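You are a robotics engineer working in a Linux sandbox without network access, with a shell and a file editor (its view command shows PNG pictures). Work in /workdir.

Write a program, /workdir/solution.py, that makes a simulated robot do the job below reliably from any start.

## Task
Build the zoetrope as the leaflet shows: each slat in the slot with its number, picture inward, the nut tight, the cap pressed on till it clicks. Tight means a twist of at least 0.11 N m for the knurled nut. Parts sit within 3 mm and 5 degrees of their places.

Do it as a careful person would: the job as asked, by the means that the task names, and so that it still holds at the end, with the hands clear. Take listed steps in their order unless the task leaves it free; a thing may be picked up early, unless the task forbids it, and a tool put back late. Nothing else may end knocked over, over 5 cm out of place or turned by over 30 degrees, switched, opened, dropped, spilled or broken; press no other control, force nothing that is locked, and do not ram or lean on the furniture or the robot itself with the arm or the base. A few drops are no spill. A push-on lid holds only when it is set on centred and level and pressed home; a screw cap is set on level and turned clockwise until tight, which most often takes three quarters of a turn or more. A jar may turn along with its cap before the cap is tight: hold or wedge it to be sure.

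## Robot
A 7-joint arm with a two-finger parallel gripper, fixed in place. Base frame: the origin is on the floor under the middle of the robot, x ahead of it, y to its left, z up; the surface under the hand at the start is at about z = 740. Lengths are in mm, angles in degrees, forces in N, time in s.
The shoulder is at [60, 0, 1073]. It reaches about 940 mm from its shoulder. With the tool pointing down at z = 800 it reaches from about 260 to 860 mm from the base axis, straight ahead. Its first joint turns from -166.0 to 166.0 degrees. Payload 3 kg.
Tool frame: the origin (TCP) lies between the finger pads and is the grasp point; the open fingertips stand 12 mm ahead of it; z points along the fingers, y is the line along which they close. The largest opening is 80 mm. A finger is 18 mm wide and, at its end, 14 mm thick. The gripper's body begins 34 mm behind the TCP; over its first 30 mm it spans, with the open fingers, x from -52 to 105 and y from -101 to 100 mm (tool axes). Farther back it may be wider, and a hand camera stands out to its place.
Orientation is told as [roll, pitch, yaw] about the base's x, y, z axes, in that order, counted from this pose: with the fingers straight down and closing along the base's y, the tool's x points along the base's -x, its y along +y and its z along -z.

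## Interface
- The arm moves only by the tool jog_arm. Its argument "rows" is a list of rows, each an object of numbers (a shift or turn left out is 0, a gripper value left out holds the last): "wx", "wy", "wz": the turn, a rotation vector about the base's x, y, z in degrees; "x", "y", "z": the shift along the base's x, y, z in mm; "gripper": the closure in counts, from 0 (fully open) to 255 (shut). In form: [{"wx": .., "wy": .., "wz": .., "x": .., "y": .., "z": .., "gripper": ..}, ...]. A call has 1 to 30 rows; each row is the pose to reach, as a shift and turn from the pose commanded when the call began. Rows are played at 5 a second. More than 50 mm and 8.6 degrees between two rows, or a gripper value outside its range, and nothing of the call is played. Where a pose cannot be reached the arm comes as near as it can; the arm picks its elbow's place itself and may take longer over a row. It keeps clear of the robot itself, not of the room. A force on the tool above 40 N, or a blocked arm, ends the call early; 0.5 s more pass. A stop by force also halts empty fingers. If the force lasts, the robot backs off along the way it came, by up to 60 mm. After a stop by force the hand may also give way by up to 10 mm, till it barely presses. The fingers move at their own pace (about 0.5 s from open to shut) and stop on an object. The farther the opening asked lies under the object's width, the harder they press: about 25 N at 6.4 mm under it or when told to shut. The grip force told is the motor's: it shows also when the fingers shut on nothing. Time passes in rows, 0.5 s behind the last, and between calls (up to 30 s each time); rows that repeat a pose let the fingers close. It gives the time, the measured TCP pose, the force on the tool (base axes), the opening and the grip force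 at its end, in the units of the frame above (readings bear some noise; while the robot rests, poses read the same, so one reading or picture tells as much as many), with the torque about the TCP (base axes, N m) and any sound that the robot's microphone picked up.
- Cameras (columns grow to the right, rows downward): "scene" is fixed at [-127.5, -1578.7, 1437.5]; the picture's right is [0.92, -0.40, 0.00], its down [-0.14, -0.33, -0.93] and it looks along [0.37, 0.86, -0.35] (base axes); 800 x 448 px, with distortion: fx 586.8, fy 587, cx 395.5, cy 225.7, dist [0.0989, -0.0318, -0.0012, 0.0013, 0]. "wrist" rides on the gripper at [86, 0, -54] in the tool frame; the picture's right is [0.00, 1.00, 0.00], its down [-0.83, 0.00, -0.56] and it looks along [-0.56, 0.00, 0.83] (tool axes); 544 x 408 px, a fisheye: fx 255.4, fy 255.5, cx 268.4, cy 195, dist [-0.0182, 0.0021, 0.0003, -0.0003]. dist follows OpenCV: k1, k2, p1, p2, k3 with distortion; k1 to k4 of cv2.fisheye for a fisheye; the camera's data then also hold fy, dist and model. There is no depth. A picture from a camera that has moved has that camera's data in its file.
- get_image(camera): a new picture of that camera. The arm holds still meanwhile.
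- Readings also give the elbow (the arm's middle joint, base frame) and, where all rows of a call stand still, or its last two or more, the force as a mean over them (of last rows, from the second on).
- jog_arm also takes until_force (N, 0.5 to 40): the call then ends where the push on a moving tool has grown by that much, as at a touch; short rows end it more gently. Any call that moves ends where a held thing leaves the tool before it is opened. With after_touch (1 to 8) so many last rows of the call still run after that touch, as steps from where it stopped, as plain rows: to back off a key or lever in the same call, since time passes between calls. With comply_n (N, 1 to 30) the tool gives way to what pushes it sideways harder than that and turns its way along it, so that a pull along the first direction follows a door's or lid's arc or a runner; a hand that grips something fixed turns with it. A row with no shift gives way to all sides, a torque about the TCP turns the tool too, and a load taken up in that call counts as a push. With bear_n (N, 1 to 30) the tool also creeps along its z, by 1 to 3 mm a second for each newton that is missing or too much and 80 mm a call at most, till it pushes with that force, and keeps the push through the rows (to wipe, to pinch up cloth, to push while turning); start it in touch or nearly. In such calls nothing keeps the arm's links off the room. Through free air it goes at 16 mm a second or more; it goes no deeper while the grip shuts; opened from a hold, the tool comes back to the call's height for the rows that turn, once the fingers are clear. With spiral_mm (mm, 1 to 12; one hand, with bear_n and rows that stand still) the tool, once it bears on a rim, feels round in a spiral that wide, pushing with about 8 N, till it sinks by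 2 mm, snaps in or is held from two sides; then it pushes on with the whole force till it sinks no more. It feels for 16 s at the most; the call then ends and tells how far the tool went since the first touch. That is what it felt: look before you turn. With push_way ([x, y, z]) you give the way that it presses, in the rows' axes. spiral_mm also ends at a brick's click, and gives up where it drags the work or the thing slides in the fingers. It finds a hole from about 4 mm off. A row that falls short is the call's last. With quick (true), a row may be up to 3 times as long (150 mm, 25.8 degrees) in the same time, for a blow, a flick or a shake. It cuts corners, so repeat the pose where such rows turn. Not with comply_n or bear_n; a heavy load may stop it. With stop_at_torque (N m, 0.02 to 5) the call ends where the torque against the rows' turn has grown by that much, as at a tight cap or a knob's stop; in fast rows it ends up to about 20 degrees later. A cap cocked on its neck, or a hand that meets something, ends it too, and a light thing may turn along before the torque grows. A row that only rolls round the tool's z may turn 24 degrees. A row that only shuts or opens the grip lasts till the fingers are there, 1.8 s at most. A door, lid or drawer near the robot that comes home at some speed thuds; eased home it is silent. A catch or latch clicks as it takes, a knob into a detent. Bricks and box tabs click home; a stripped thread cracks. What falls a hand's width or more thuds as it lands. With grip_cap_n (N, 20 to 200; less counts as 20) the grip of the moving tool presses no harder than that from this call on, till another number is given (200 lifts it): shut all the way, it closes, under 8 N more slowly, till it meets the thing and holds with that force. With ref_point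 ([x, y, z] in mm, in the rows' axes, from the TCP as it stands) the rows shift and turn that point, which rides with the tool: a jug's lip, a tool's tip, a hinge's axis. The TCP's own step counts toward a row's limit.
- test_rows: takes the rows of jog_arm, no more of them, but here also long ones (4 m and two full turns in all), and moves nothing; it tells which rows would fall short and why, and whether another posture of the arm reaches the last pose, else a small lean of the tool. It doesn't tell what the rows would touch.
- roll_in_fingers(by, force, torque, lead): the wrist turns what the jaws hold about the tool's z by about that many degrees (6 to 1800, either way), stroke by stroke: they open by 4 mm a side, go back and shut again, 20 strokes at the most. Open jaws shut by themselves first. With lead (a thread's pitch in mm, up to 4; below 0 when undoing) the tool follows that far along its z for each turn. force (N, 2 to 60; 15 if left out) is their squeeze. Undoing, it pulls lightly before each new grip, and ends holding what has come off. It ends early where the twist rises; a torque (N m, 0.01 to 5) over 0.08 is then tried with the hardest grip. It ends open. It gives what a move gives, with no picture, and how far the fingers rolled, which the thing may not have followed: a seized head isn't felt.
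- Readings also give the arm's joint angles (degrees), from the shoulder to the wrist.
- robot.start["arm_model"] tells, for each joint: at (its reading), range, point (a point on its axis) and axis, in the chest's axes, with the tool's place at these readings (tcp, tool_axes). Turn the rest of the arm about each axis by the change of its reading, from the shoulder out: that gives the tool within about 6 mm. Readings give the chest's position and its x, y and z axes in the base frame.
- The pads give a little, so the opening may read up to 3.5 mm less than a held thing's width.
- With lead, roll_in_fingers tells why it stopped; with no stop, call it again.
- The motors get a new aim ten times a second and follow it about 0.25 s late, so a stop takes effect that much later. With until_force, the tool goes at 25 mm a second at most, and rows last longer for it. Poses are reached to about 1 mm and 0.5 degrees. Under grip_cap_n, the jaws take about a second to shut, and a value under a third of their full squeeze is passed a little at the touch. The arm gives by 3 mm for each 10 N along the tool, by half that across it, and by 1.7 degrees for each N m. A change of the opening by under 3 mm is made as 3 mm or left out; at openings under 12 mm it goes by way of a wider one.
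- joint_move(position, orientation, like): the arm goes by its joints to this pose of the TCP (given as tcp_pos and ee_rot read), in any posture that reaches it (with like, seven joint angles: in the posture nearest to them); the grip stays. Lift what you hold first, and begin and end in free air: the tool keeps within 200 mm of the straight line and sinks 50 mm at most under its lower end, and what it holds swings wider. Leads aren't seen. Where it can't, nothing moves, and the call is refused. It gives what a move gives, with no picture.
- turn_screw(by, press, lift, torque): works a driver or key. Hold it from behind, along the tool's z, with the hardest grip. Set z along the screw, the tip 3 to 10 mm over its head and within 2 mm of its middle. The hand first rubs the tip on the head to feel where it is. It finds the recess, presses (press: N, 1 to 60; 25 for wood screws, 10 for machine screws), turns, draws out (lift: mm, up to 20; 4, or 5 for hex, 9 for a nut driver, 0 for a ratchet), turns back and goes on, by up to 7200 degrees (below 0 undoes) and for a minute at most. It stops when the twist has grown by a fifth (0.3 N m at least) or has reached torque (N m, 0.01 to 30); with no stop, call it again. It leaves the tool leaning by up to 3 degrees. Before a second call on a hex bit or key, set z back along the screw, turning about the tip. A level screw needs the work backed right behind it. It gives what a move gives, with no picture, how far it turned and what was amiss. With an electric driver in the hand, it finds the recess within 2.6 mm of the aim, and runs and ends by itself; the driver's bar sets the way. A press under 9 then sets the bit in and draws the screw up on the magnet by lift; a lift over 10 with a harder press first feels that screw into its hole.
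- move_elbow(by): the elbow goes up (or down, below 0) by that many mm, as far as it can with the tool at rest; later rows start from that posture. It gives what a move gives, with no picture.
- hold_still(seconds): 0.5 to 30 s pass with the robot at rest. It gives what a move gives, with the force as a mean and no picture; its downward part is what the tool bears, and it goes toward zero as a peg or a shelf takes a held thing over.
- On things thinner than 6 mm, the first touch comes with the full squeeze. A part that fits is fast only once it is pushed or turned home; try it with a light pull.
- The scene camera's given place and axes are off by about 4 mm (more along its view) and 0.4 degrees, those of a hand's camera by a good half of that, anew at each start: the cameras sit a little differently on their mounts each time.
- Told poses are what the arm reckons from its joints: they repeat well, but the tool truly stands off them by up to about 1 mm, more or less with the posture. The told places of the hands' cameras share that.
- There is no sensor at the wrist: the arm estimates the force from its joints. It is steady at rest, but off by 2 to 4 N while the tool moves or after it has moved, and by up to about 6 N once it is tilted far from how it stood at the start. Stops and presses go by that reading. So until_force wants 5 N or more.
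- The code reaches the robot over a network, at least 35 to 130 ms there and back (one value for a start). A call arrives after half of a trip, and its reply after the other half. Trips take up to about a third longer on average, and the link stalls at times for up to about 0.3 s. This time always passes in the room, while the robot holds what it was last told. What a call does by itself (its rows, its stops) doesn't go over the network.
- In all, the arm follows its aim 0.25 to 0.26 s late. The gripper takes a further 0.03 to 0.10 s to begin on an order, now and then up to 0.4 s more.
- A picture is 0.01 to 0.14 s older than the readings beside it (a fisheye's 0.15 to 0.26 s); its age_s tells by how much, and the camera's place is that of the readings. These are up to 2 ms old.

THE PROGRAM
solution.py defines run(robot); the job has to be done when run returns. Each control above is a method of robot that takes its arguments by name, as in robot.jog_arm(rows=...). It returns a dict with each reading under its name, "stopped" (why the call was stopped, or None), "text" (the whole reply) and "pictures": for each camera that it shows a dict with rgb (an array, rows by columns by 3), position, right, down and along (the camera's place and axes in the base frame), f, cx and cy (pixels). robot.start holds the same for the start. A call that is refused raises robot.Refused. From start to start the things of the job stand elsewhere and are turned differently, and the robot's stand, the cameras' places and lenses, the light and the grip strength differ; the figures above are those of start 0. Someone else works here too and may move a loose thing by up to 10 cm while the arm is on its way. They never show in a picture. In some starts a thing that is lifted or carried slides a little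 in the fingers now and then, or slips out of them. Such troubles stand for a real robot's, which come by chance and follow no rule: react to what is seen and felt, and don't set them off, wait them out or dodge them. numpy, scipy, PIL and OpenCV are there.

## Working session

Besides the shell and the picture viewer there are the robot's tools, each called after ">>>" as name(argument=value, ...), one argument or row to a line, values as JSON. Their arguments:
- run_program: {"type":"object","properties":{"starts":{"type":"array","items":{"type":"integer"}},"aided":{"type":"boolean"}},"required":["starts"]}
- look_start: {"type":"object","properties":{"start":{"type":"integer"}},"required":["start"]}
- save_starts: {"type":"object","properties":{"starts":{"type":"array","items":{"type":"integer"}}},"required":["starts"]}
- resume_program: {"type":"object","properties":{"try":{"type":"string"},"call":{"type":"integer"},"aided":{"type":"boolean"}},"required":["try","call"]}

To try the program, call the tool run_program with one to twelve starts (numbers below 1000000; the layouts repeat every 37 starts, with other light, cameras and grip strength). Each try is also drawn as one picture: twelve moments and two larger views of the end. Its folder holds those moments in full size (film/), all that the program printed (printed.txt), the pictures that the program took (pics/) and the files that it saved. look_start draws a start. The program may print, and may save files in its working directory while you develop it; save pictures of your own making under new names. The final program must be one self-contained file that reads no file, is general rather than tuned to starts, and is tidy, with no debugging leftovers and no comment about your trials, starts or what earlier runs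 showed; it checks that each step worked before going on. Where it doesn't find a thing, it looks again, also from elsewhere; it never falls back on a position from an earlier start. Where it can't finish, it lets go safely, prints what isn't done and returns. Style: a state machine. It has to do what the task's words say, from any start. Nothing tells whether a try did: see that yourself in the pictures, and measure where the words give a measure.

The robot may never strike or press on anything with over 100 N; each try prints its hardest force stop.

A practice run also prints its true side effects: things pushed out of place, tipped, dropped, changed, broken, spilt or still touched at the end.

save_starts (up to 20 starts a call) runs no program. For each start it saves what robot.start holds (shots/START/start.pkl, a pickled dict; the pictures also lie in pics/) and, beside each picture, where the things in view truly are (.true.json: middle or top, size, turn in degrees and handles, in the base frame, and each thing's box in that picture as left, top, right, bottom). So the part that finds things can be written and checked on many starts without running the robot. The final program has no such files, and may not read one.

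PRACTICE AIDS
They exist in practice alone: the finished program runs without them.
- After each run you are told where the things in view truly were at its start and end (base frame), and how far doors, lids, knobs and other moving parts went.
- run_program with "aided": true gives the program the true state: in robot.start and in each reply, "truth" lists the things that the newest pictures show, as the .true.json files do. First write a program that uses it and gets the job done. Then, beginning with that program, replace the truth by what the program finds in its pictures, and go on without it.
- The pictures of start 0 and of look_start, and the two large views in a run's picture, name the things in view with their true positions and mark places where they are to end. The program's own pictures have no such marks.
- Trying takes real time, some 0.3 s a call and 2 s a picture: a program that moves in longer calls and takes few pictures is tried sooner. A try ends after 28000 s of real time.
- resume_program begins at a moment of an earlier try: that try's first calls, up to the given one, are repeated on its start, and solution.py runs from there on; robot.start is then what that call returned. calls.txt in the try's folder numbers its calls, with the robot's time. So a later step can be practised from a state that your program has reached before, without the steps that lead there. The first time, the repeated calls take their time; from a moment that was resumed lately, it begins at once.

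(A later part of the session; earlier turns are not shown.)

```bash
cd /workdir; cat src/10_head* src/15_kit* src/20_view* src/30_arm*
```

```text
"""Builds the zoetrope of the leaflet, guided by the wrist camera and by touch.

Order: column, bearing, disk, collar, nut, cap, slats 1 to 12, hoop.
Lengths are in mm and angles in degrees, in the robot's base frame.
"""
from collections import Counter
from contextlib import contextmanager, suppress
from copy import copy
from dataclasses import dataclass, replace
from enum import Enum, auto
from functools import cached_property, partial
from itertools import islice, product

import cv2
import numpy as np
from scipy.optimize import least_squares, linear_sum_assignment
from scipy.signal import fftconvolve
from scipy.spatial import cKDTree
from scipy.spatial.transform import Rotation


class Setback(Exception):
    """A step did not work out and may be tried again."""


class Lost(Setback):
    """A thing does not show where it was."""

    def __init__(self, thing):
        super().__init__(f"the {thing.name} is not where it was")
        self.thing = thing


class GiveUp(Exception):
    """The job cannot be finished."""


# ---------------------------------------------------------------- geometry

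FRONT, SIDE, UP = np.eye(3)
TOOL_DOWN = np.diag([-1.0, 1.0, -1.0])


def turn(vector):
    return Rotation.from_rotvec(vector, degrees=True).as_matrix()


def turn_between(start, end):
    return Rotation.from_matrix(end @ start.T).as_rotvec(degrees=True)


def angle_between(start, end):
    return float(np.degrees(np.arccos(np.clip(((start * end).sum() - 1) / 2, -1, 1))))


def heading(angle):
    a = np.radians(angle)
    return np.stack([np.cos(a), np.sin(a), np.zeros_like(a, float)], -1)


def bearing_of(vector):
    return float(np.degrees(np.arctan2(vector[1], vector[0])))


def wrap(angle):
    return (angle + 180) % 360 - 180


def unit(vectors):
    return vectors / (np.linalg.norm(vectors, axis=-1, keepdims=True) + 1e-9)


def at(point, z):
    return np.array([point[0], point[1], z], float)


def apart(a, b):
    return float(np.hypot(a[0] - b[0], a[1] - b[1]))


def ring(radius, z, count=None):
    count = count or int(radius) + 6
    return radius * heading(np.arange(count) * 360 / count) + z * UP


def lattice(xs, ys, zs):
    return np.stack(np.meshgrid(xs, ys, zs), -1).reshape(-1, 3).astype(float)


def tool_axes(yaw, lean=0.0, roll=0.0):
    """The tool pointing down; a positive lean raises its camera side."""
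    return Rotation.from_euler("xyz", [roll, lean, yaw], degrees=True).as_matrix() @ TOOL_DOWN


@dataclass(frozen=True, eq=False)
class Pose:
    """A place with three axes, which stand as columns."""
    place: np.ndarray
    axes: np.ndarray

    @property
    def facing(self):
        return bearing_of(self.axes[:, 0])

    @property
    def tilt(self):
        return float(np.degrees(np.arccos(np.clip(self.axes[2, 2], -1, 1))))

    def world(self, points):
        return self.place + points @ self.axes.T

    def local(self, points):
        return (points - self.place) @ self.axes

    def carry(self, other):
        """A pose that is told in this frame, as seen from outside."""
        return replace(other, place=self.world(other.place), axes=self.axes @ other.axes)

    def relate(self, other):
        """A pose as told in this frame."""
        return replace(other, place=self.local(other.place), axes=self.axes.T @ other.axes)

    def shifted(self, by):
        return replace(self, place=self.place + by)

    def raised(self, by):
        return self.shifted(by * UP)

    def backed(self, by):
        """A pose of the tool, drawn upward between the planes of its pads."""
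        return self.shifted(by * unit(UP - self.axes[2, 1] * self.axes[:, 1]))

    def spun(self, by):
        return replace(self, axes=turn(by * UP) @ self.axes)


def upright(place, facing=0.0):
    return Pose(np.array(place, float), turn(facing * UP))


# ---------------------------------------------------------------- the hand

# Boxes in the tool frame, mirrored in y: x from and to, y from and to, z from and to.
HAND = np.array([[-19, 19, 0, 102, -55, -34], [-25, 25, 0, 102, -100, -55], [-31, 31, 0, 104, -158, -100],
                 [-53, 0, 0, 17, -86, -44], [73, 113, 0, 16, -95, -50], [0, 80, 0, 16, -104, -68]], float)
FINGERS = np.array([[-9, 9, 0, 14.5, -5, 12], [-10, 10, 0, 27, -34, -5]], float)
CAMERA = np.array([86, 0, -54.0])


def box_distance(points, boxes):
    outside = np.maximum(np.maximum(boxes[:, 0::2] - points[:, None], points[:, None] - boxes[:, 1::2]), 0)
    return np.sqrt((outside ** 2).sum(-1).min(initial=1e6))


def box_depth(boxes, axes):
    """How far below the TCP the lowest corner of mirrored boxes lies."""
    x, y, z = -axes[2]
    return ((x * boxes[:, :2]).max(1) + abs(y) * boxes[:, 3] + (z * boxes[:, 4:]).max(1)).max()


def cylinder_distance(points, origin, axis, start, end, radius):
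    """The least distance of points from a cylinder that reaches from start to end along an axis."""
    along = (points - origin) @ axis
    off = np.linalg.norm(points - origin - along[:, None] * axis, axis=1)
    return np.hypot(np.maximum(off - radius, 0), along - np.clip(along, start, end)).min(initial=1e3)


@dataclass(frozen=True, eq=False)
class Grip(Pose):
    """A pose of the tool with its opening, the width it will shut on, and how much it is disliked.

    With a true grip a thing can go straight to its place in the zoetrope.
    """
    opening: float = 80.0
    width: float = 0.0
    cost: float = 0.0
    true: bool = False

    @property
    def fingers(self):
        return FINGERS + np.array([0, 0, 1, 1, 0, 0]) * self.opening / 2

    def holding(self, tool):
        """The pose of a thing that the tool holds with this grip, which is told in the thing's frame."""
        axes = tool.axes @ self.axes.T
        return Pose(tool.place - axes @ self.place, axes)

    def dearer(self, by):
        return replace(self, cost=self.cost + by)

    def over(self, level):
        """The same grip, raised where its fingertips would touch a level."""
        return self.raised(max(0.0, level + 1.2 + box_depth(self.fingers, self.axes) - self.place[2]))


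# ---------------------------------------------------------------- the kit
#
# Each thing has its own frame, with z up from the middle of its underside and x to its front. In that frame it tells
#   points:  points on its surface, to keep clear of;
#   outline: points on its edges, their tangents, and which of them show from an eye;
#   skin:    patches of its surface, as points, normals as long as their areas, and paints (see paint_evidence);
#   rests:   the turns from upright with which it may be laid on the bench, the best first;
#   flips:   the half turns about its middle that leave its outline as it is;
#   grips:   the ways to take hold of it;
#   rise:    how far the hand has to go straight up from there.

def join(*pieces):
    return tuple(np.concatenate(column) for column in zip(*pieces))


def circle_edge(radius, z, count, shows=True):
    return ring(radius, z, count), np.cross(UP, ring(1, 0, count)), np.broadcast_to(shows, count)


def line_edge(points, tangent, shows=True):
    return points, np.broadcast_to(tangent, points.shape), np.broadcast_to(shows, len(points))


def wall_view(eye, radius, z, count):
    """How squarely the eye looks at a round wall, at each point of a ring on it."""
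    return (unit(eye - ring(radius, z, count)) * ring(1, 0, count)).sum(1)


def patches(points, normals, area, paint=0):
    return points, np.broadcast_to(normals * area / len(points), points.shape), np.full(len(points), paint)


def posed(outline, *poses):
    """The outline of things that stand at these poses within a frame."""
    def together(eye):
        pieces = (outline(pose.local(eye)) for pose in poses)
        return join(*((pose.world(points), tangents @ pose.axes.T, shows)
                      for pose, (points, tangents, shows) in zip(poses, pieces)))
    return together


class Thing:
    name = ""
    slots = ()
    rests = flips = (0 * UP,)
    rise = 45

    @cached_property
    def box(self):
        return np.stack([self.points.min(0), self.points.max(0)], 1).reshape(1, 6)

    @cached_property
    def middle(self):
        return self.box[0, 5] / 2 * UP

    @cached_property
    def straight(self):
        """The grips from straight above."""
        return [grip for grip in self.grips if grip.cost == 0]

    def lying(self, spot, axes):
        """Its pose with these axes, its middle over a spot, and its lowest point as high as that."""
        return Pose(spot - at(axes @ self.middle, (self.points @ axes[2]).min()), axes)


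class Round(Thing):
    """A small turned part, with a hole through it or else with a dome."""
    flips = (0 * UP, 180 * SIDE)

    def __init__(self, name, tint, radius, height, hole, grip, bevel=0.1, slides=True):
        self.name, self.tint, self.slides = name, tint, slides
        self.radius, self.height, self.hole, self.grip, self.bevel = radius, height, hole, grip, bevel

    @cached_property
    def points(self):
        return np.concatenate([ring(r, z) for r in (3, self.radius) for z in (0, self.height)])

    def outline(self, eye):
        r, h, side = self.radius, self.height, unit(np.cross(UP, eye))
        wall = wall_view(eye, r, 0, 40) > 0
        bottom = circle_edge(r - self.bevel, 0, 40, wall | (eye[2] < 0))
        if not self.hole:
            sight, angle = unit(eye - (h - r) * UP), np.radians(np.arange(0, 181, 9.0))[:, None]
            dome = np.cos(angle) * side + np.sin(angle) * np.cross(sight, side)
            return join(bottom, line_edge((h - r) * UP + r * dome, np.cross(sight, dome)))
        top = circle_edge(r - self.bevel, h, 40, wall | (eye[2] > h)), circle_edge(self.hole, h, 20, eye[2] > h)
        if h < 2 * r:
            return join(*top)
        graze = np.degrees(np.arccos(r / max(r, np.hypot(*eye[:2]))))
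        walls = (r * heading(bearing_of(eye) + by) + lattice(0, 0, np.arange(4, h - 3, 4)) for by in (graze, -graze))
        return join(*top, bottom, *(line_edge(points, UP, wall.any()) for points in walls))

    @cached_property
    def skin(self):
        r, out = self.radius, ring(1, 0, 14)
        wall = self.height if self.hole else self.height - r
        pieces = [patches(r * out + share * wall * UP, out, 2 * np.pi * r * wall / 3) for share in (0.1, 0.5, 0.9)]
        pieces.append(patches(0.75 * r * out, -UP, np.pi * r * r))
        if self.hole:
            return join(*pieces, patches(0.75 * r * out + wall * UP, UP, np.pi * r * r))
        domes = (np.sqrt(1 - z * z) * out + z * UP for z in (0.17, 0.5, 0.87))
        return join(*pieces, *(patches(r * dome + wall * UP, dome, 2 * np.pi * r * r / 3) for dome in domes))

    @cached_property
    def grips(self):
        """Straight from above; leaning or off its middle, to reach farther; or slanting, for when it has toppled."""
        width, slip = 2 * self.radius, min(6.5, self.height / 2 - 1)
        grips = []
        for yaw, lean in product(np.arange(0, 360, 7.5), (0, 10, -10, 16, -18, 20, 24, 28, 32, 36, 44, -45, 72)):
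            axes, steep = tool_axes(yaw, lean), -20 < lean < 45
            for off in (0, slip, -slip) if steep else (0,):
                straight = lean == 0 and off == 0
                true = straight or (self.slides and steep)
                grips.append(Grip(off * heading(yaw) + (self.grip if steep else self.height / 2) * UP, axes, width + 14,
                                  width, 15 * (not straight) + 30 * (not true) + abs(lean) + 2 * abs(off), true))
        return grips


class Disk(Round):
    """The drum's slotted floor with its hub; its x points to slot 1."""
    flips = Thing.flips
    RADIUS, FLOOR, RIM, SLOTS = 100.5, 6.2, 14.7, 87.9

    @cached_property
    def points(self):
        return np.concatenate([ring(r, z) for r, z in ((self.RADIUS, 0), (self.RADIUS, self.RIM), (91, self.RIM),
                                                       (82, self.RIM), (self.radius, self.height), (20, 12))])

    @cached_property
    def slots(self):
        return [upright(self.SLOTS * heading(out) + self.FLOOR * UP, out + 180) for out in range(0, -360, -30)]

    def floor(self, eye, turned, filled):
        """Points along twelve rays on its floor, and which are hidden by neither the hub nor a filled slot's slat."""
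        angle, radius = (m.ravel() for m in np.meshgrid(turned - 30 * np.arange(12), np.arange(34, 76, 4.0)))
        points = radius[:, None] * heading(angle) + self.FLOOR * UP
        sight = (eye - points) / np.linalg.norm((eye - points)[:, :2], axis=1, keepdims=True)
        to_axis = -(points * sight)[:, :2].sum(1)
        miss = radius ** 2 - to_axis ** 2
        hidden = (to_axis > 0) & (miss < self.radius ** 2) & (to_axis * sight[:, 2] < 75)
        wall = points + (to_axis + np.sqrt(self.SLOTS ** 2 - miss))[:, None] * sight
        for slot in filled:
            _, side, up = slot.local(wall).T
            hidden |= (wall[:, :2] @ slot.place[:2] > 0) & (abs(side) < 24) & (up < Slat.HEIGHT + 4)
        return points, heading(angle), ~hidden

    def outline(self, eye, filled=()):
        """The dark lines between the sectors of its floor."""
        return self.floor(eye, 15, filled)


class Foot(Thing):
    name = "foot"
    RADIUS, EDGE, TOP, SHOULDER, SPINDLE = 67, 8.3, 22, 112, 137
    points = np.concatenate([ring(RADIUS, EDGE), ring(45, 15), ring(22, TOP),
                             *(ring(4, z) for z in range(SPINDLE, TOP, -8))])

    def outline(self, eye):
        return circle_edge(self.RADIUS, self.EDGE, 120, wall_view(eye, self.RADIUS, self.EDGE, 120) < 0)


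class Hoop(Thing):
    name, tint = "hoop", "red"
    rise = 80
    INNER, OUTER, SKIRT, HEIGHT = 83.4, 98.2, 98.5, 14
    points = np.concatenate([ring(INNER, HEIGHT), ring(91, HEIGHT), ring(SKIRT, HEIGHT), ring(SKIRT, 0)])
    skin = join(patches(ring(86, HEIGHT, 24), UP, 4200), patches(ring(96, HEIGHT, 24), UP, 4200),
                patches(ring(SKIRT, 6, 24), ring(1, 0, 24), 8700))

    def outline(self, eye):
        wall_shows = wall_view(eye, self.OUTER, self.HEIGHT, 90) > -0.1 * unit(eye)[2]
        far = -wall_view(eye, self.INNER, self.HEIGHT, 90)
        return join(circle_edge(self.OUTER, self.HEIGHT, 90, ~wall_shows), circle_edge(self.SKIRT, 0, 90, wall_shows),
                    circle_edge(self.INNER, self.HEIGHT, 90, (far < 0.1) | (far > 0.8)),
                    circle_edge(self.SKIRT - 1, 0, 90, far > 0.85))

    @cached_property
    def grips(self):
        width = self.OUTER - self.INNER
        return [Grip((self.INNER + width / 2) * heading(out) + 17 * UP, tool_axes(out + 90 * side, lean), 34, width,
                     2 * abs(lean), True) for out, side, lean in product(range(0, 360, 15), (1, -1), (0, 20))]


class Slat(Thing):
    """A picture slat: black, with a white panel on its front that bears a ball of its own hue."""
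    rests = (90 * SIDE, -90 * SIDE, 90 * FRONT, -90 * FRONT, 0 * UP)
    flips = (0 * UP, 180 * FRONT, 180 * SIDE, 180 * UP)
< truncated lines 383-421 >
...k = np.arange(-16, 17, 4), cls.HEIGHT - np.arange(3, 28, 4), -np.sign(eye[0]) * cls.THICK / 2
        sides = (line_edge(lattice(back if side * eye[1] > cls.WIDTH / 2 else -back, side * cls.WIDTH / 2, down), UP)
                 for side in (1, -1))
        return join(line_edge(lattice(back, across, cls.HEIGHT), SIDE),
                    line_edge(lattice(cls.THICK / 2, across, cls.PANEL_TOP), SIDE, eye[0] > 30), *sides)

    @cached_property
    def grips(self):
        """By its faces, leaning in its plane; or, for when it has fallen, by its edges from the front or the back."""
        faces = [Grip(np.array([0, off, self.HEIGHT - depth]), tool_axes(90 * side, lean), 22, self.THICK,
                      abs(lean) + abs(off) + (8 - depth) + 30 * (abs(lean) > 22), True)
                 for side, lean, off, depth in product((1, -1), (0, 8, -8, 16, -16, 22, -22, 30, 38, 45, -45, -60, 90),
                                                       (0, 10, -10), (8, 4))]
        edges = [Grip(height * UP - 6 * tool_axes(yaw, lean)[:, 2], tool_axes(yaw, lean), self.WIDTH + 18, self.WIDTH,
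                      60 + abs(height - 68) / 2 + abs(abs(lean) - 50) / 4)
                 for yaw, lean, height in product((0, 180), (-48, -56, -68, -90, 72, 90, -115), (68, 82, 48, 28, 12))]
        return faces + edges

    @cached_property
    def pinches(self):
        """Grips on its very top, which may lean across it, with the opening that just cages it."""
        poses = ((tool_axes(90 * side, 0, roll), np.radians(roll))
                 for side, roll in product((1, -1), (0, 10, -10, 20, -20, 28, -28)))
        return [Grip((self.HEIGHT - 3) * UP - 8 * axes[:, 2], axes, 24, 6.2 * np.cos(roll) + 6 * abs(np.sin(roll)),
                     2 * abs(np.degrees(roll))) for axes, roll in poses]

    @cached_property
    def pushes(self):
        """Poses of the shut fingers that reach under the hoop and hold it upright from the front."""
        corner = np.array([self.THICK / 2 - 0.7, 0, self.HEIGHT - 17])
        return [Grip(corner - tool_axes(yaw, lean) @ [9 * np.sign(lean), 0, 12], tool_axes(yaw, lean), 0, 0, cost)
                for yaw, lean, cost in ((0, 24, 0), (180, -22, 10))]


class Rack(Thing):
    name = "rack"
    FLOOR, RIM = 6, 19
    points = lattice(np.linspace(-28, 28, 5), np.linspace(-160, 160, 41), RIM)
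    slots = [upright(place) for place in lattice(0, np.arange(-130, 131, 52), FLOOR)]


class Leaflet(Thing):
    """The leaflet on its easel; its frame stands in the middle of its lower edge."""
    name = "leaflet"
    WIDTH = 420
    points = np.concatenate([*(lattice(-z / np.sqrt(3), np.linspace(-210, 210, 54), z) for z in range(0, 271, 10)),
                             lattice(np.arange(-195, 0, 15), np.linspace(-210, 210, 28), 3)])


COLUMN = Round("column", "brown", 18, 36, 4.1, grip=26, bevel=0.9)
BEARING = Round("bearing", "grey", 15, 10, 3.9, grip=13.5)
DISK = Disk("disk", "brown", 16, 34, 3.8, grip=28)
COLLAR = Round("collar", "grey", 12, 9, 4.0, grip=13.5)
NUT = Round("nut", "brass", 14, 14, 3.1, grip=13.5, bevel=0.3, slides=False)
CAP = Round("cap", "red", 9, 18, 0, grip=16, slides=False)
FOOT, HOOP, LEAFLET, RACKS = Foot(), Hoop(), Leaflet(), (Rack(), Rack())
STACK = (COLUMN, BEARING, DISK, COLLAR, NUT, CAP)
SLATS = tuple(Slat(number) for number in range(1, 13))
ORDER = (*STACK, *SLATS, HOOP)

# Each thing's place in the zoetrope: what carries it, and its pose on that.
HOMES = {**{part: (FOOT, upright(z * UP)) for part, z in zip(STACK, (22, 58, 68, 102, 113, 128))},
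         **{slat: (DISK, slot) for slat, slot in zip(SLATS, DISK.slots)},
         HOOP: (DISK, upright((Disk.FLOOR + Slat.HEIGHT + 3 - Hoop.HEIGHT) * UP))}


# ---------------------------------------------------------------- pictures

@dataclass
class Shot:
    """A picture of the wrist camera, with the tool's pose and opening."""
    picture: dict
    tool: Pose
    gap: float


class View:
    """A shot with the camera's errors taken out: its mount's shift and turn, and a bias of its told place."""

    def __init__(self, shot, errors):
        picture = shot.picture
        axes = np.stack([picture["right"], picture["down"], picture["along"]], 1)
        self.shot = shot
        self.origin = np.asarray(picture["position"], float) + axes @ errors[:3] - errors[6:9]
        self.axes = axes @ turn(errors[3:6])
        self.focal = np.array([picture["f"], picture["fy"]])
        self.middle = np.array([picture["cx"], picture["cy"]])

    @cached_property
    def rgb(self):
        return self.shot.picture["rgb"].astype(np.float32)

    def _stretch(self, angle):
        k, s = self.shot.picture["dist"], angle * angle
        return 1 + s * (k[0] + s * (k[1] + s * (k[2] + s * k[3])))

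    def pixels(self, points):
        local = (np.asarray(points, float) - self.origin) @ self.axes
        off = np.hypot(local[..., 0], local[..., 1]) + 1e-9
        angle = np.arctan2(off, local[..., 2])
        return self.middle + self.focal * local[..., :2] * (angle * self._stretch(angle) / off)[..., None]

    def rays(self, pixels):
        flat = (np.asarray(pixels, float) - self.middle) / self.focal
        bent = np.hypot(flat[..., 0], flat[..., 1]) + 1e-12
        angle = bent
        for _ in range(5):
            angle = bent / self._stretch(angle)
        local = np.concatenate([flat * (np.sin(angle) / bent)[..., None], np.cos(angle)[..., None]], -1)
        return local @ self.axes.T

    def on_level(self, pixels, z):
        rays = self.rays(pixels)
        return self.origin + rays * ((z - self.origin[2]) / rays[..., 2])[..., None]

    def behind_hand(self, points):
        """Which points the palm or a finger hides."""
        eye = self.shot.tool.local(self.origin)
        x, y, z = np.moveaxis((points - self.origin) @ self.shot.tool.axes, -1, 0)
        front = (eye[0] - 9) / np.maximum(-x, 1e-6)
        back = np.minimum(front * (eye[0] + 9) / (eye[0] - 9), 1)
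        depth, half = eye[2] + front * z, self.shot.gap / 2
        finger = ((depth < 14) & (abs(eye[1] + back * y) > half - 1.5 + 5 * (eye[2] + back * z < -7))
                  & (abs(eye[1] + front * y) < half + 17 + 0.75 * np.clip(-2 - depth, 0, 18)))
        return (front < 1) & (finger | (depth < -29))

    def sample(self, points, image=None):
        """The colours at these points, and which of them are in sight."""
        pixels = self.pixels(points)
        grid = pixels.astype(np.float32).reshape(-1, pixels.shape[-2], 2)
        image = self.rgb if image is None else image
        values = cv2.remap(image, grid, None, cv2.INTER_LINEAR, borderMode=cv2.BORDER_REPLICATE)
        shown = ((pixels > 1) & (pixels < np.array(image.shape[1::-1]) - 2)).all(-1)
        shown &= np.linalg.norm((pixels - self.middle) / self.focal, axis=-1) < 1.05
        return values.reshape(pixels.shape[:-1] + image.shape[2:]), shown & ~self.behind_hand(points)


def level_grid(centre, z, half, step):
    """Points of a level square; rows run along x and columns along y."""
    ticks = np.arange(-round(half / step), round(half / step) + 1) * step
    x, y = np.meshgrid(centre[0] + ticks, centre[1] + ticks, indexing="ij")
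    return np.stack([x, y, np.full_like(x, z, float)], -1)


def blur(image, sigma):
    return cv2.GaussianBlur(image, (0, 0), sigma)


# ---------------------------------------------------------------- the arm

class Chain:
    """The arm's kinematics, from the model that the robot tells at the start."""

    def __init__(self, start):
        model = start["arm_model"]
        chest = Pose(np.array(start["chest position"], float), np.array(start["chest axes"], float).T)
        self.rest = np.array(model["at"], float)
        self.limits = np.array(model["range"], float)
        self.points = chest.world(np.array(model["point"], float))
        self.axes = unit(np.array(model["axis"], float) @ chest.axes.T)
        self.tool = chest.carry(Pose(np.array(model["tcp"], float), np.array(model["tool_axes"], float).T))
        self.shoulder = self.points[1]
        self.cross = np.array([np.cross(np.eye(3), axis) for axis in self.axes])

    def forward(self, joints):
        """The tool's pose, and each joint's point and axis."""
        spin, shift = np.eye(3), np.zeros(3)
        points, axes = np.empty((7, 3)), np.empty((7, 3))
        for i, a in enumerate(np.radians(joints - self.rest)):
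            points[i], axes[i] = spin @ self.points[i] + shift, spin @ self.axes[i]
            k = self.cross[i]
            spin = spin @ (np.eye(3) + np.sin(a) * k + (1 - np.cos(a)) * k @ k)
            shift = points[i] - spin @ self.points[i]
        return Pose(spin @ self.tool.place + shift, spin @ self.tool.axes), points, axes

    def azimuth(self, point):
        return bearing_of(point - self.shoulder)

    def polar(self, reach, azimuth, z):
        return at(self.shoulder + reach * heading(azimuth), z)

    def spans(self, pose):
        """Whether the wrist of this pose lies within the stretched arm's length."""
        x, y, z = pose.local(self.shoulder) + 207 * UP
        return np.hypot(z, np.hypot(x, y) - 88) < 717.5

    def solve(self, pose, near=None):
        """Elbow-up joint angles for a pose, or None if it is out of reach."""
        if not self.spans(pose):
            return None
        if near is None:
            azimuth = self.azimuth(pose.world(-207 * UP))
            near = [azimuth, 20, 0, 110, 0, 45, wrap(azimuth - bearing_of(pose.axes[:, 1]) + 135) - 45]
        joints = np.array(near, float)
        for _ in range(40):
            tool, points, pivots = self.forward(joints)
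            miss = np.r_[pose.place - tool.place, 200 * np.radians(turn_between(tool.axes, pose.axes)),
                         -30 * np.radians(joints[2])]
            if np.linalg.norm(miss[:6]) < 0.3 and abs(miss[6]) < 3:
                break
            slope = np.vstack([np.cross(pivots, tool.place - points).T, 200 * pivots.T, 30 * np.eye(7)[2]])
            step = np.degrees(np.linalg.solve(slope.T @ slope + 20 * np.eye(7), slope.T @ miss))
            joints += step * min(1.0, 25 / (np.abs(step).max() + 1e-9))
            joints[3] = max(joints[3], 33.0)
        else:
            return None
        margin = np.array([50, 4, 4, 1, 4, 4, 5])
        inside = (joints > self.limits[:, 0] + margin) & (joints < self.limits[:, 1] - margin)
        return joints if inside.all() else None


class Arm:
    """Moves in absolute poses: tool is the pose last read, aim the pose last commanded."""

    def __init__(self, robot):
        self.robot = robot
        self.chain = Chain(robot.start)
        self.errors = np.zeros(9)
        self.heard = ""
        self._note(robot.start)
        self.aim = self.tool

    def _note(self, reply):
        roll, lean, yaw = reply["ee_rot"]
        self.reply = reply
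        self.tool = Pose(np.array(reply["tcp_pos"], float), tool_axes(yaw, lean, roll))
        self.joints = np.array(reply["joint angles"], float)
        self.moment = np.array(reply["moment"], float)
        self.gap = float(reply["finger_gap"])
        self.heard += "".join(line for line in reply.get("text", "").splitlines() if line.startswith("heard"))
        return reply

    @property
    def heard_click(self):
        return "snap" in self.heard or "click" in self.heard

    def _ask(self, control, **arguments):
        try:
            return self._note(getattr(self.robot, control)(**arguments))
        except self.robot.Refused as refusal:
            raise Setback(f"{control} was refused: {refusal}") from refusal

    def call(self, control, **arguments):
        """A control that leaves the commanded pose where the tool ends up."""
        self._ask(control, **arguments)
        self.aim = self.tool
        return self.reply

    def play(self, poses, opening=None, **options):
        """Plays poses as rows; tells whether all of them were reached."""
        for first in range(0, len(poses), 30):
            rows = []
            for pose in poses[first:first + 30]:
                values = np.r_[pose.place - self.aim.place, turn_between(self.aim.axes, pose.axes)]
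                rows.append(dict(zip(("x", "y", "z", "wx", "wy", "wz"), map(float, values))))
                if opening is not None:
                    rows[-1]["gripper"] = int(round(255 * (1 - min(opening, 80) / 80)))
            reply = self._ask("jog_arm", rows=rows, **options)
            if reply["stopped"] or "out of reach" in reply["text"]:
                self.aim = self.tool
                return False
            self.aim = Pose(pose.place, pose.axes)
        return True

    def follow(self, poses, opening=None):
        """Plays poses through which nothing should be in the way."""
        if not self.play(poses, opening):
            raise Setback(f"a move ended early: {self.reply['stopped'] or 'out of reach'}")

    def rows_to(self, goal, step=25.0, swing=6.0, rest=0):
        """A straight way, of at most step mm and swing degrees a row, with rows of rest at its end."""
        shift, spin = goal.place - self.aim.place, turn_between(self.aim.axes, goal.axes)
        count = int(max(1, np.ceil(np.linalg.norm(shift) / step), np.ceil(np.linalg.norm(spin) / swing)))
        shares = [i / count for i in range(1, count + 1)] + [1.0] * rest
        return [Pose(self.aim.place + s * shift, turn(s * spin) @ self.aim.axes) for s in shares]

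    def line(self, goal, opening=None, **pace):
        self.follow(self.rows_to(goal, **pace), opening)

    def lift(self, by, **pace):
        self.line(self.aim.raised(by), **pace)

    def feel(self, goal, force, step=2.0):
        """Goes towards a pose; tells whether it met something on the way."""
        return not self.play(self.rows_to(goal, step=step), until_force=force)

    def fingers(self, opening, rows=3):
        self.play([self.aim] * rows, opening)

    def swing_to(self, goal, joints):
        """A move by the joints, which also sets the elbow right; where that is refused, rows go the same way."""
        angles = Rotation.from_matrix(goal.axes @ TOOL_DOWN).as_euler("xyz", degrees=True)
        try:
            self.call("joint_move", position=goal.place.tolist(), orientation=angles.tolist(), like=joints.tolist())
        except Setback:
            for passed in np.linspace(self.joints, joints, int(np.abs(joints - self.joints).max() / 12) + 2)[1:-1]:
                self.line(self.chain.forward(passed)[0])
            self.line(goal, rest=1)
        if self.reply["stopped"] or np.linalg.norm(self.tool.place - goal.place) > 6:
            raise Setback(f"a swing ended early: {self.reply['stopped'] or 'out of reach'}")
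        self.aim = Pose(goal.place, goal.axes)

    def settle(self, seconds=0.5):
        self._ask("hold_still", seconds=seconds)

    def look(self):
        self.settle()
        picture = self.robot.get_image(camera="wrist")["pictures"]["wrist"]
        return View(Shot(picture, self.tool, self.gap), self.errors)
```

```bash
cd /workdir; sed -n 180,232p src/15_kit.py; cat src/60_spot.py src/65_hunt.py src/70_bench.py
```

```text
        return [Grip((self.INNER + width / 2) * heading(out) + 17 * UP, tool_axes(out + 90 * side, lean), 34, width,
                     2 * abs(lean), True) for out, side, lean in product(range(0, 360, 15), (1, -1), (0, 20))]


class Slat(Thing):
    """A picture slat: black, with a white panel on its front that bears a ball of its own hue."""
    rests = (90 * SIDE, -90 * SIDE, 90 * FRONT, -90 * FRONT, 0 * UP)
    flips = (0 * UP, 180 * FRONT, 180 * SIDE, 180 * UP)
    rise = 110
    WIDTH, THICK, HEIGHT, PANEL_BOTTOM, PANEL_TOP = 41, 5, 96, 22, 65.5
    HUES = np.array([2, 16, 32, 50, 80, 127, 169, 194, 228, 268, 306, 341])
    points = lattice([-THICK / 2, THICK / 2], np.linspace(-WIDTH / 2, WIDTH / 2, 7), np.linspace(0, HEIGHT, 11))

    def __init__(self, number):
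        self.number, self.name, self.hue = number, f"slat {number}", self.HUES[number - 1]
        self.ball = np.array([self.THICK / 2, 0, 32.5 + 21.7 * np.sin(np.pi * (number - 1) / 12)])

    @cached_property
    def skin(self):
        """Its front, its back with a small pale numeral near the foot, and its rims."""
        x, y, across = self.THICK / 2, self.WIDTH / 2, [-16, -6, 6, 16]
        return join(patches(lattice(x, across, [4, 10, 92]), FRONT, 850),
                    patches(lattice(x, [-16, 16], [70, 77, 85]), FRONT, 500),
                    patches(lattice(x, [-14, 14], [26, 35, 44, 53, 61]), FRONT, 900, paint=1),
                    patches(lattice(x, [-14, 0, 14], 17), FRONT, 300, paint=2),
                    patches(self.ball + lattice(0, [-4, 4], [-4, 4]), FRONT, 900, paint=2),
                    patches(lattice(-x, [-16, 16], np.arange(4, 93, 11)), -FRONT, 2200),
                    patches(lattice(-x, 0, [4, 48, 72, 92]), -FRONT, 1200),
                    patches(lattice(-x, [-2, 2], [21, 24, 27]), -FRONT, 300, paint=1),
                    *(patches(lattice(0, side * y, [4, 33, 63, 92]), side * SIDE, 300) for side in (1, -1)),
                    *(patches(lattice(0, [-16, 16], z), up * UP, 130) for z, up in ((0, -1), (self.HEIGHT, 1))))

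    def outline(self, eye):
        """The edges of its box that part a face in sight from a hidden one."""
        half, pieces = np.array([self.THICK, self.WIDTH, self.HEIGHT]) / 2, []
        for along, count in enumerate((3, 7, 10)):
            run, others = np.eye(3)[along], np.delete(np.eye(3), along, 0)
            for signs in product((1, -1), repeat=2):
                faces = signs * (others @ (eye - self.middle)) > others @ half
                points = self.middle + half * (signs @ others + np.linspace(-1, 1, count + 2)[1:-1, None] * run)
                pieces.append(line_edge(points, run, faces.sum() == 1))
        return join(*pieces)

    @classmethod
    def head(cls, eye):
        """The outline of its black head while it stands."""
        across, down, back = np.arange(-16, 17, 4), cls.HEIGHT - np.arange(3, 28, 4), -np.sign(eye[0]) * cls.THICK / 2
        sides = (line_edge(lattice(back if side * eye[1] > cls.WIDTH / 2 else -back, side * cls.WIDTH / 2, down), UP)
                 for side in (1, -1))
        return join(line_edge(lattice(back, across, cls.HEIGHT), SIDE),
                    line_edge(lattice(cls.THICK / 2, across, cls.PANEL_TOP), SIDE, eye[0] > 30), *sides)

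    @cached_property
# ---------------------------------------------------------------- spotting things by colour

# Red over green and green over blue, as logarithms, against the bench's wood.
TINTS = {"wood": (0.0, 0.0), "brown": (0.29, -0.09), "grey": (-0.18, -0.40), "green": (-0.53, -0.26),
         "red": (0.70, -0.28), "brass": (0.07, 0.55)}


def tone_of(colours):
    """Red over green, green over blue, and brightness, all as logarithms."""
    r, g, b = np.moveaxis(np.log(colours + 4), -1, 0)
    return np.stack([r - g, g - b, g], -1)


def wood_tone(views, disk):
    """The tone of the bench round the disk."""
    points = disk.world(np.stack([ring(radius, 0, 72) for radius in (115, 125, 135)]))
    return np.median(np.concatenate([tone_of(c[shown]) for c, shown in (view.sample(points) for view in views)]), 0)


def likeness(tone, tint):
    """How much a tone, told against the bench's wood, looks like a tint and like no other."""
    near = {name: np.exp(-((tone[..., 0] - a) ** 2 + (tone[..., 1] - b) ** 2) / (0.008 + 0.09 * (a * a + b * b)))
            for name, (a, b) in TINTS.items()}
    return near[tint] / (sum(near.values()) + 0.03)


def rainbow(colours):
    """Hue as the angle of a complex number, and saturation as its size."""
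    return (colours @ np.exp(2j * np.pi * np.arange(3) / 3)) / (colours.sum(-1) + 20)


class Plan:
    """What several views show on a level square."""

    def __init__(self, views, centre, half, step, wood=np.zeros(3)):
        self.grid, self.step, self.wood = level_grid(centre, centre[2], half, step), step, wood.astype(np.float32)
        self.layers = []
        for view in views:
            colours, shown = view.sample(self.grid)
            steep = unit(view.origin - self.grid)[..., 2]
            self.layers.append((colours, (shown * np.clip(steep - 0.4, 0, 1) ** 2).astype(np.float32)))

    def mean(self, measure):
        """The views' weighted mean of a measure of colour."""
        return sum(w * measure(c) for c, w in self.layers) / (sum(w for _, w in self.layers) + 0.01)

    def tint(self, name):
        return self.mean(lambda colours: likeness(tone_of(colours) - self.wood, name))

    def darker(self, than):
        return self.mean(lambda colours: np.clip((self.wood[2] - than - np.log(colours.max(-1) + 4)) / 0.4, 0, 1))

    def bare(self):
        """Where some view shows the bench's wood."""
        return np.max([(w > 0) * likeness(tone_of(c) - self.wood, "wood") for c, w in self.layers], 0)

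    def within(self, place, radius):
        return np.hypot(self.grid[..., 0] - place[0], self.grid[..., 1] - place[1]) < radius

    def ring_mean(self, image, inner, outer, twist=0):
        """The mean over a ring round each cell, optionally unwinding a phase that goes round with it."""
        reach = int(outer / self.step)
        x, y = np.mgrid[-reach:reach + 1, -reach:reach + 1] * self.step
        kernel = ((np.hypot(x, y) >= inner) & (np.hypot(x, y) <= outer)).astype(float)
        if twist:
            return fftconvolve(image, kernel * np.exp(1j * twist * np.arctan2(-y, -x)) / kernel.sum(), "same")
        return cv2.filter2D(image.astype(np.float32), -1, kernel / kernel.sum())

    def peaks(self, score, least, spacing, most=4):
        """The cells where a score is best, best first."""
        score, found = score.copy(), []
        while len(found) < most and score.max() > least:
            found.append(np.unravel_index(score.argmax(), score.shape))
            score[self.within(self.grid[found[-1]], spacing)] = least
        return found

    def match(self, layers, facings, least, most):
        """The poses at which a pattern of boxes fits best.

        A layer is an image with its boxes: weight, depth from and to, width from and to.
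        """
        reach = int(max(np.abs(boxes)[:, 1:].max() for _, boxes in layers) * 1.1 / self.step)
        x, y = np.mgrid[-reach:reach + 1, -reach:reach + 1] * self.step
        scores = np.zeros((len(facings), *self.grid.shape[:2]), np.float32)
        for score, (c, s, _) in zip(scores, heading(facings)):
            u, v = c * x + s * y, c * y - s * x
            for image, boxes in layers:
                masks = [(weight, (u >= u0) & (u <= u1) & (v >= v0) & (v <= v1)) for weight, u0, u1, v0, v1 in boxes]
                score += cv2.filter2D(image.astype(np.float32), -1, sum(w * m / m.sum() for w, m in masks))
        return [upright(self.grid[cell], facings[scores.argmax(0)[cell]])
                for cell in self.peaks(scores.max(0), least, 200, most)]


def spot_disk(plan):
    """Places where the disk's ring of hues shows, best first."""
    swirl = plan.ring_mean(plan.mean(rainbow), 28, 78, twist=1)
    return [plan.grid[cell] for cell in plan.peaks(abs(swirl), 0.12, 100, 2)]


def slot_one(views, centre):
    """The heading of slot 1 that fits the hues round the middle of the disk's floor best."""
    angles = np.arange(0, 360, 2.0)
    points = centre + np.arange(36, 76, 6.0)[:, None, None] * heading(angles)
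    hues = sum((rainbow(colours) * shown).sum(0) for colours, shown in (view.sample(points) for view in views))
    sector = np.round((angles[:, None] - angles) / 30).astype(int) % 12
    return angles[(np.exp(-1j * np.radians(Slat.HUES[sector])) @ hues).real.argmax()]


def sectors_agree(views, disk, filled):
    """Whether the hues of the sectors in sight fit the disk's pose better than any other with the same lines."""
    hues = 0
    for view in views:
        points, _, shows = DISK.floor(disk.local(view.origin), 0, filled)
        colours, shown = view.sample(disk.world(points))
        hues = hues + (rainbow(colours) * (shows & shown)).reshape(-1, 12).sum(0)
    return np.argmax([(np.exp(-1j * np.radians(np.roll(Slat.HUES, by))) @ hues).real for by in range(12)]) == 0


def spot_round(plan, tint, inner, outer, least, masked=False):
    """Places where a ring or disc of this tint stands out from what is round it, best first."""
    alike = plan.tint(tint)
    score = plan.ring_mean(alike, inner, 0.9 * outer) - plan.ring_mean(alike, outer + 6, outer + 18)
    return [plan.grid[cell] for cell in plan.peaks(np.where(masked, 0, score), least, max(outer, 25))]


def spot_racks(plan, facing, filled=Rack.slots):
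    """Rows of black slat heads that face roughly this way."""
    boxes = [(1 / len(filled), -3, 3, slot.place[1] - 18, slot.place[1] + 18) for slot in filled]
    boxes += [(-0.5, 14, 26, -150, 150), (-0.5, -26, -14, -150, 150),
              (-0.2, -3, 3, 164, 200), (-0.2, -3, 3, -200, -164)]
    return plan.match([(plan.darker(0.35), boxes)], facing + np.arange(-44, 45, 1.5), 0.15, 4)


def spot_leaflet(plan, facing):
    """The leaflet, by its pale patch with wood round it."""
    bare, half = plan.bare(), Leaflet.WIDTH / 2
    patch = (-50, -2, -half, half)
    round_it = [(1, 2, 24, -half, half), (0.5, -50, 10, half + 4, half + 30), (0.5, -50, 10, -half - 30, -half - 4)]
    return plan.match([((1 - bare) * plan.tint("grey"), [(1, *patch)]), (bare, [(-1, *patch), *round_it])],
                      facing + np.arange(-44, 45, 2.0), 1.7, 1)


def ball_colour(views, slat):
    """The colour, as by rainbow, of the ball on a slat with this pose; 0 where no view faces it."""
    heights = np.arange(Slat.PANEL_BOTTOM + 4, Slat.PANEL_TOP - 3, 1.5)
    points = slat.world(lattice(Slat.THICK / 2, np.arange(-4, 5, 2), heights).reshape(5, -1, 3))
    total, weight = 0j, 1e-3
    for view in views:
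        squareness = unit(view.origin - points[0, 0]) @ slat.axes[:, 0]
        colours, shown = view.sample(points)
        if squareness > 0.2 and shown.all():
            hues = rainbow(colours).mean(0)
            total += squareness ** 2 * hues[np.argsort(abs(hues))[-7:]].mean()
            weight += squareness ** 2
    return total / weight


def hue_error(colour, hue):
    return np.where(abs(colour) < 0.08, 180, abs(wrap(np.angle(colour, deg=True) - hue)))


# ---------------------------------------------------------------- finding a thing that has fallen

def paint_evidence(view, thing, wood):
    """For each pixel and each paint of a thing: 1 where it shows that paint, 0 for another of them, else -1."""
    tone = tone_of(view.rgb) - wood
    bare, light = likeness(tone, "wood"), np.log(view.rgb.max(2) + 4)
    if thing in SLATS:
        shade = np.average(light, weights=bare ** 4 + 1e-6) - light
        dark = np.clip((shade - 0.45 - 0.45 * bare) / 0.3, 0, 1)
        layers = [dark * (1 - likeness(tone, "green")), (1 - dark) * likeness(tone, "grey"),
                  (1 - bare) * np.clip(2 - hue_error(rainbow(view.rgb) / 2, thing.hue) / 10, 0, 1)]
    else:
        layers = [likeness(tone, thing.tint)]
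    layers = np.stack([blur(layer.astype(np.float32), 0.7) for layer in layers], -1)
    return layers + np.minimum(layers.sum(-1, keepdims=True), 1) - 1


def pixel_weights(view, solids, wood):
    """How much each pixel counts: less off the bench or on a known thing, and nothing on the hand."""
    pixels = np.mgrid[:view.rgb.shape[1], :view.rgb.shape[0]].T
    weights = np.full(pixels.shape[:2], 0.15, np.float32)
    bare = (blur(likeness(tone_of(view.rgb) - wood, "wood"), 2) > 0.6).astype(np.uint8)
    for patch in sorted(cv2.findContours(bare, cv2.RETR_EXTERNAL, cv2.CHAIN_APPROX_SIMPLE)[0], key=cv2.contourArea)[-1:]:
        cv2.fillConvexPoly(weights, cv2.convexHull(patch), 1.0)
    radii = 8 * view.focal[0] / np.linalg.norm(solids - view.origin, axis=1)
    for pixel, radius in zip(view.pixels(solids).round().astype(int).tolist(), radii):
        cv2.circle(weights, pixel, int(radius), 0.3, -1)
    return weights * view.sample(view.origin + 300 * view.rays(pixels))[1]


class Hunt:
    """Looks for a thing that may lie in any way, by how well its skin matches the paints that some views show."""

    def __init__(self, thing, views, bench):
        self.thing, self.views, self.bench = thing, views, bench
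        self.chance = np.random.default_rng(0)
        self.weights = [pixel_weights(view, bench.solids((thing,)), bench.wood) for view in views]
        self.evidence = [paint_evidence(view, thing, bench.wood) * weights[..., None]
                         for view, weights in zip(views, self.weights)]

    def seeds(self, centre, half, shoulder):
        """The places over the bench that look most like some paint of it in all views."""
        plan = Plan(self.views, at(centre, self.bench.table), half + 100, 4, self.bench.wood)
        over_bench = plan.ring_mean(plan.tint("wood"), 0, 130) > 0.3
        over_bench &= plan.within(centre, half) & ~plan.within(shoulder, 240)
        grids, alike = plan.grid + lattice(0, 0, [5, 20, 40, 65, 90, 120])[:, None, None], 0
        for view, evidence in zip(self.views, self.evidence):
            values, shown = view.sample(grids, blur(evidence.max(2), min(self.thing.box[0, 3] / 5, 4)))
            alike = alike + values * shown
        return [grids[alike.argmax(0)[cell]][cell] for cell in plan.peaks(alike.max(0) * over_bench, 0.1, 45, 5)]

    def score(self, middles, axes):
        """For each of many poses, the area of skin that matches less that which does not, and the area in sight."""
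        points, normals, paints = self.thing.skin
        points = middles[:, None] + (points - self.thing.middle) @ axes.transpose(0, 2, 1)
        normals, matched, seen = normals @ axes.transpose(0, 2, 1), 0, 0
        for view, weights, evidence in zip(self.views, self.weights, self.evidence):
            pixels = np.clip(view.pixels(points).round(), 0, np.array(weights.shape[::-1]) - 1).astype(int)
            areas = np.maximum((normals * unit(view.origin - middles)[:, None]).sum(2), 0)
            matched += (areas * evidence[pixels[..., 1], pixels[..., 0], paints]).sum(1)
            seen += (areas * weights[pixels[..., 1], pixels[..., 0]]).sum(1)
        return matched, seen

    def flipped(self, middles, axes):
        flips = turn(np.array(self.thing.flips))
        return np.repeat(middles, len(flips), 0), (axes[:, None] @ flips).reshape(-1, 3, 3)

    def climb(self, seed):
        """The best pose near a seed, by keeping the best of many and shaking them less and less."""
        body = self.thing.points - self.thing.middle
        middles, axes = np.tile(seed, (3000, 1)), Rotation.random(3000, self.chance).as_matrix()
        for shake in np.geomspace(0.35, 0.015, 16):
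            steps = shake * self.chance.uniform(0, 1, (len(middles), 1))
            middles = middles + np.abs(body).max() * steps * self.chance.normal(size=middles.shape)
            axes = turn(90 * steps * self.chance.normal(size=middles.shape)) @ axes
            middles[:, 2] = np.maximum(middles[:, 2], self.bench.table - (axes[:, 2] @ body.T).min(1))
            strayed = np.linalg.norm(middles - seed, axis=1) > np.abs(body).max() + 10
            best = np.argsort(1e5 * strayed - self.score(middles, axes)[0])[:60]
            flips = self.flipped(middles[best], axes[best])
            middles, axes = (np.r_[np.repeat(all_[best], 12, 0), more] for all_, more in zip((middles, axes), flips))
        return Pose(middles[0] - axes[0] @ self.thing.middle, axes[0])

    def judge(self, guess):
        """How far a guess can be trusted, up to 1, and the pose fitted from it and turned the right way round."""
        thing = self.thing
        fit = fit_outline(self.views, thing.outline, guess, FREE, 4)
        middles, axes = self.flipped(fit.pose.world(thing.middle)[None], fit.pose.axes[None])
        matched, seen = self.score(middles, axes)
        matches = matched / (seen + 1)
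        best = np.argmax(matches + 0.1 * (thing in STACK) * axes[:, 2, 2])
        taken = any(np.linalg.norm(self.bench.pose(other).world(other.middle) - middles[0]) < 9
                    for other in ORDER if other is not thing and self.bench.knows(other))
        trust = fit.share(60) * min(matches[best] / 0.6, 1) * (not taken)
        return trust, Pose(middles[0] - axes[best] @ thing.middle, axes[best])

    def best(self, guesses, seeds):
        """What judge tells of some guesses and of the poses near some seeds, the most trusted first."""
        return sorted(map(self.judge, (*guesses, *map(self.climb, seeds))), key=lambda verdict: -verdict[0])


# ---------------------------------------------------------------- what is known of the bench

class Bench:
    """Where everything was seen last: each thing's holder, if it has one, and its pose on that.

    Things that have been taken up or have gone missing since are away.
    """

    def __init__(self):
        self.table = 740.0
        self.wood = np.zeros(3)
        self.free_spots = np.zeros((0, 3))
        self.stands = {}
        self.away = set()
        self.done = []

    @property
    def next(self):
        """The first thing of the leaflet that is not in its place yet."""
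        return next((thing for thing in ORDER if thing not in self.done), None)

    def knows(self, thing):
        return thing in self.stands and thing not in self.away

    def holder(self, thing):
        return self.stands[thing][0]

    def pose(self, thing):
        holder, pose = self.stands[thing]
        return self.pose(holder).carry(pose) if holder else pose

    def place(self, thing):
        return self.pose(thing).place

    def home(self, thing):
        holder, pose = HOMES[thing]
        return self.pose(holder).carry(pose)

    def slats_in(self, holder):
        return [slat for slat in SLATS if self.knows(slat) and self.holder(slat) is holder]

    def filled(self, holder):
        return [self.stands[slat][1] for slat in self.slats_in(holder)]

    def free_slots(self, holder):
        """The empty slots of a holder, each either way round."""
        taken = self.filled(holder)
        free = (slot for slot in holder.slots if all(apart(slot.place, other.place) > 9 for other in taken))
        return [way for slot in free for way in (slot, slot.spun(180))]

    def lies_askew(self, thing):
        """Whether a thing is neither in a holder nor standing on the bench as it did at first."""
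        holder, pose = self.stands[thing]
        return not holder and (thing in SLATS or pose.tilt > 1 or pose.place[2] > self.table + 1)

    def put(self, thing, holder, pose):
        self.stands[thing] = holder, pose
        self.away.discard(thing)
        if HOMES.get(thing) == (holder, pose) and thing not in self.done:
            self.done.append(thing)

    def mount(self, thing):
        self.put(thing, *HOMES[thing])

    def lose(self, thing):
        self.away.add(thing)
        self.done = [other for other in self.done if other is not thing]

    def enter(self, thing, pose):
        """Notes where a thing was seen; the disk on its spindle also tells where the foot is."""
        if thing is DISK and DISK in self.done:
            self.put(FOOT, None, upright(at(pose.place, self.table)))
            self.put(DISK, FOOT, HOMES[DISK][1].spun(pose.facing))
        else:
            self.put(thing, None, pose)

    def enter_fallen(self, thing, pose):
        """Notes a thing that may lie in any way; one that is all but in a slot, on the spindle or flat is set right."""
        self.lose(thing)
        middle, lowest = pose.world(thing.middle), pose.world(thing.points)[:, 2].min()
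        for holder in (DISK, *RACKS) if thing in SLATS else ():
            for slot in self.free_slots(holder):
                stand = self.pose(holder).carry(slot)
                if np.linalg.norm(stand.world(thing.middle) - middle) < 6 and angle_between(stand.axes, pose.axes) < 7:
                    return self.put(thing, holder, slot)
        if thing in (NUT, CAP) and apart(middle, self.place(FOOT)) < 4 and pose.tilt < 15:
            return self.put(thing, FOOT, upright((pose.place[2] - self.table) * UP))
        for rest in thing.rests:
            error = np.cross(pose.axes @ turn(rest)[2], UP)
            if lowest < self.table + 3 and pose.axes[2] @ turn(rest)[2] > np.cos(np.radians(4)):
                pose = thing.lying(at(middle, self.table), turn(np.degrees(error)) @ pose.axes)
        return self.put(thing, None, pose)

    def imagined(self, thing, pose):
        """The bench as it would be with a thing at another pose."""
        other = copy(self)
        other.stands, other.away, other.done = dict(self.stands), set(self.away), list(self.done)
        other.enter(thing, pose)
        return other

    def before(self, thing):
        """The bench as it will be when this thing's turn has come."""
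        later = self.imagined(FOOT, self.pose(FOOT))
        for earlier in ORDER[:ORDER.index(thing)]:
            if earlier not in self.done:
                later.mount(earlier)
        return later

    def solids(self, without=()):
        """Points on everything but these things."""
        things = (thing for thing in self.stands if thing not in without and thing not in self.away)
        return np.concatenate([np.zeros((1, 3)), *(self.pose(thing).world(thing.points) for thing in things)])

    def tallest(self):
        """The height of the highest thing but the leaflet."""
        return max(self.table + Foot.SPINDLE, self.solids((LEAFLET,))[:, 2].max())

    def clearances(self):
        """How far each free spot is from all things, and from where the drum will be."""
        taken = np.r_[self.solids(), self.home(DISK).world(DISK.points)]
        return cKDTree(taken[:, :2]).query(self.free_spots[:, :2])[0]

    def mark_extent(self):
        """Notes the spots among the kit, where there is surely bench to set something down on."""
        hull = cv2.convexHull(self.solids((LEAFLET,))[:, :2].astype(np.float32))
        spots = level_grid(self.place(FOOT), self.table, 700, 20).reshape(-1, 3)
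        self.free_spots = spots[[cv2.pointPolygonTest(hull, (x, y), True) > 35 for x, y, _ in spots]]
```

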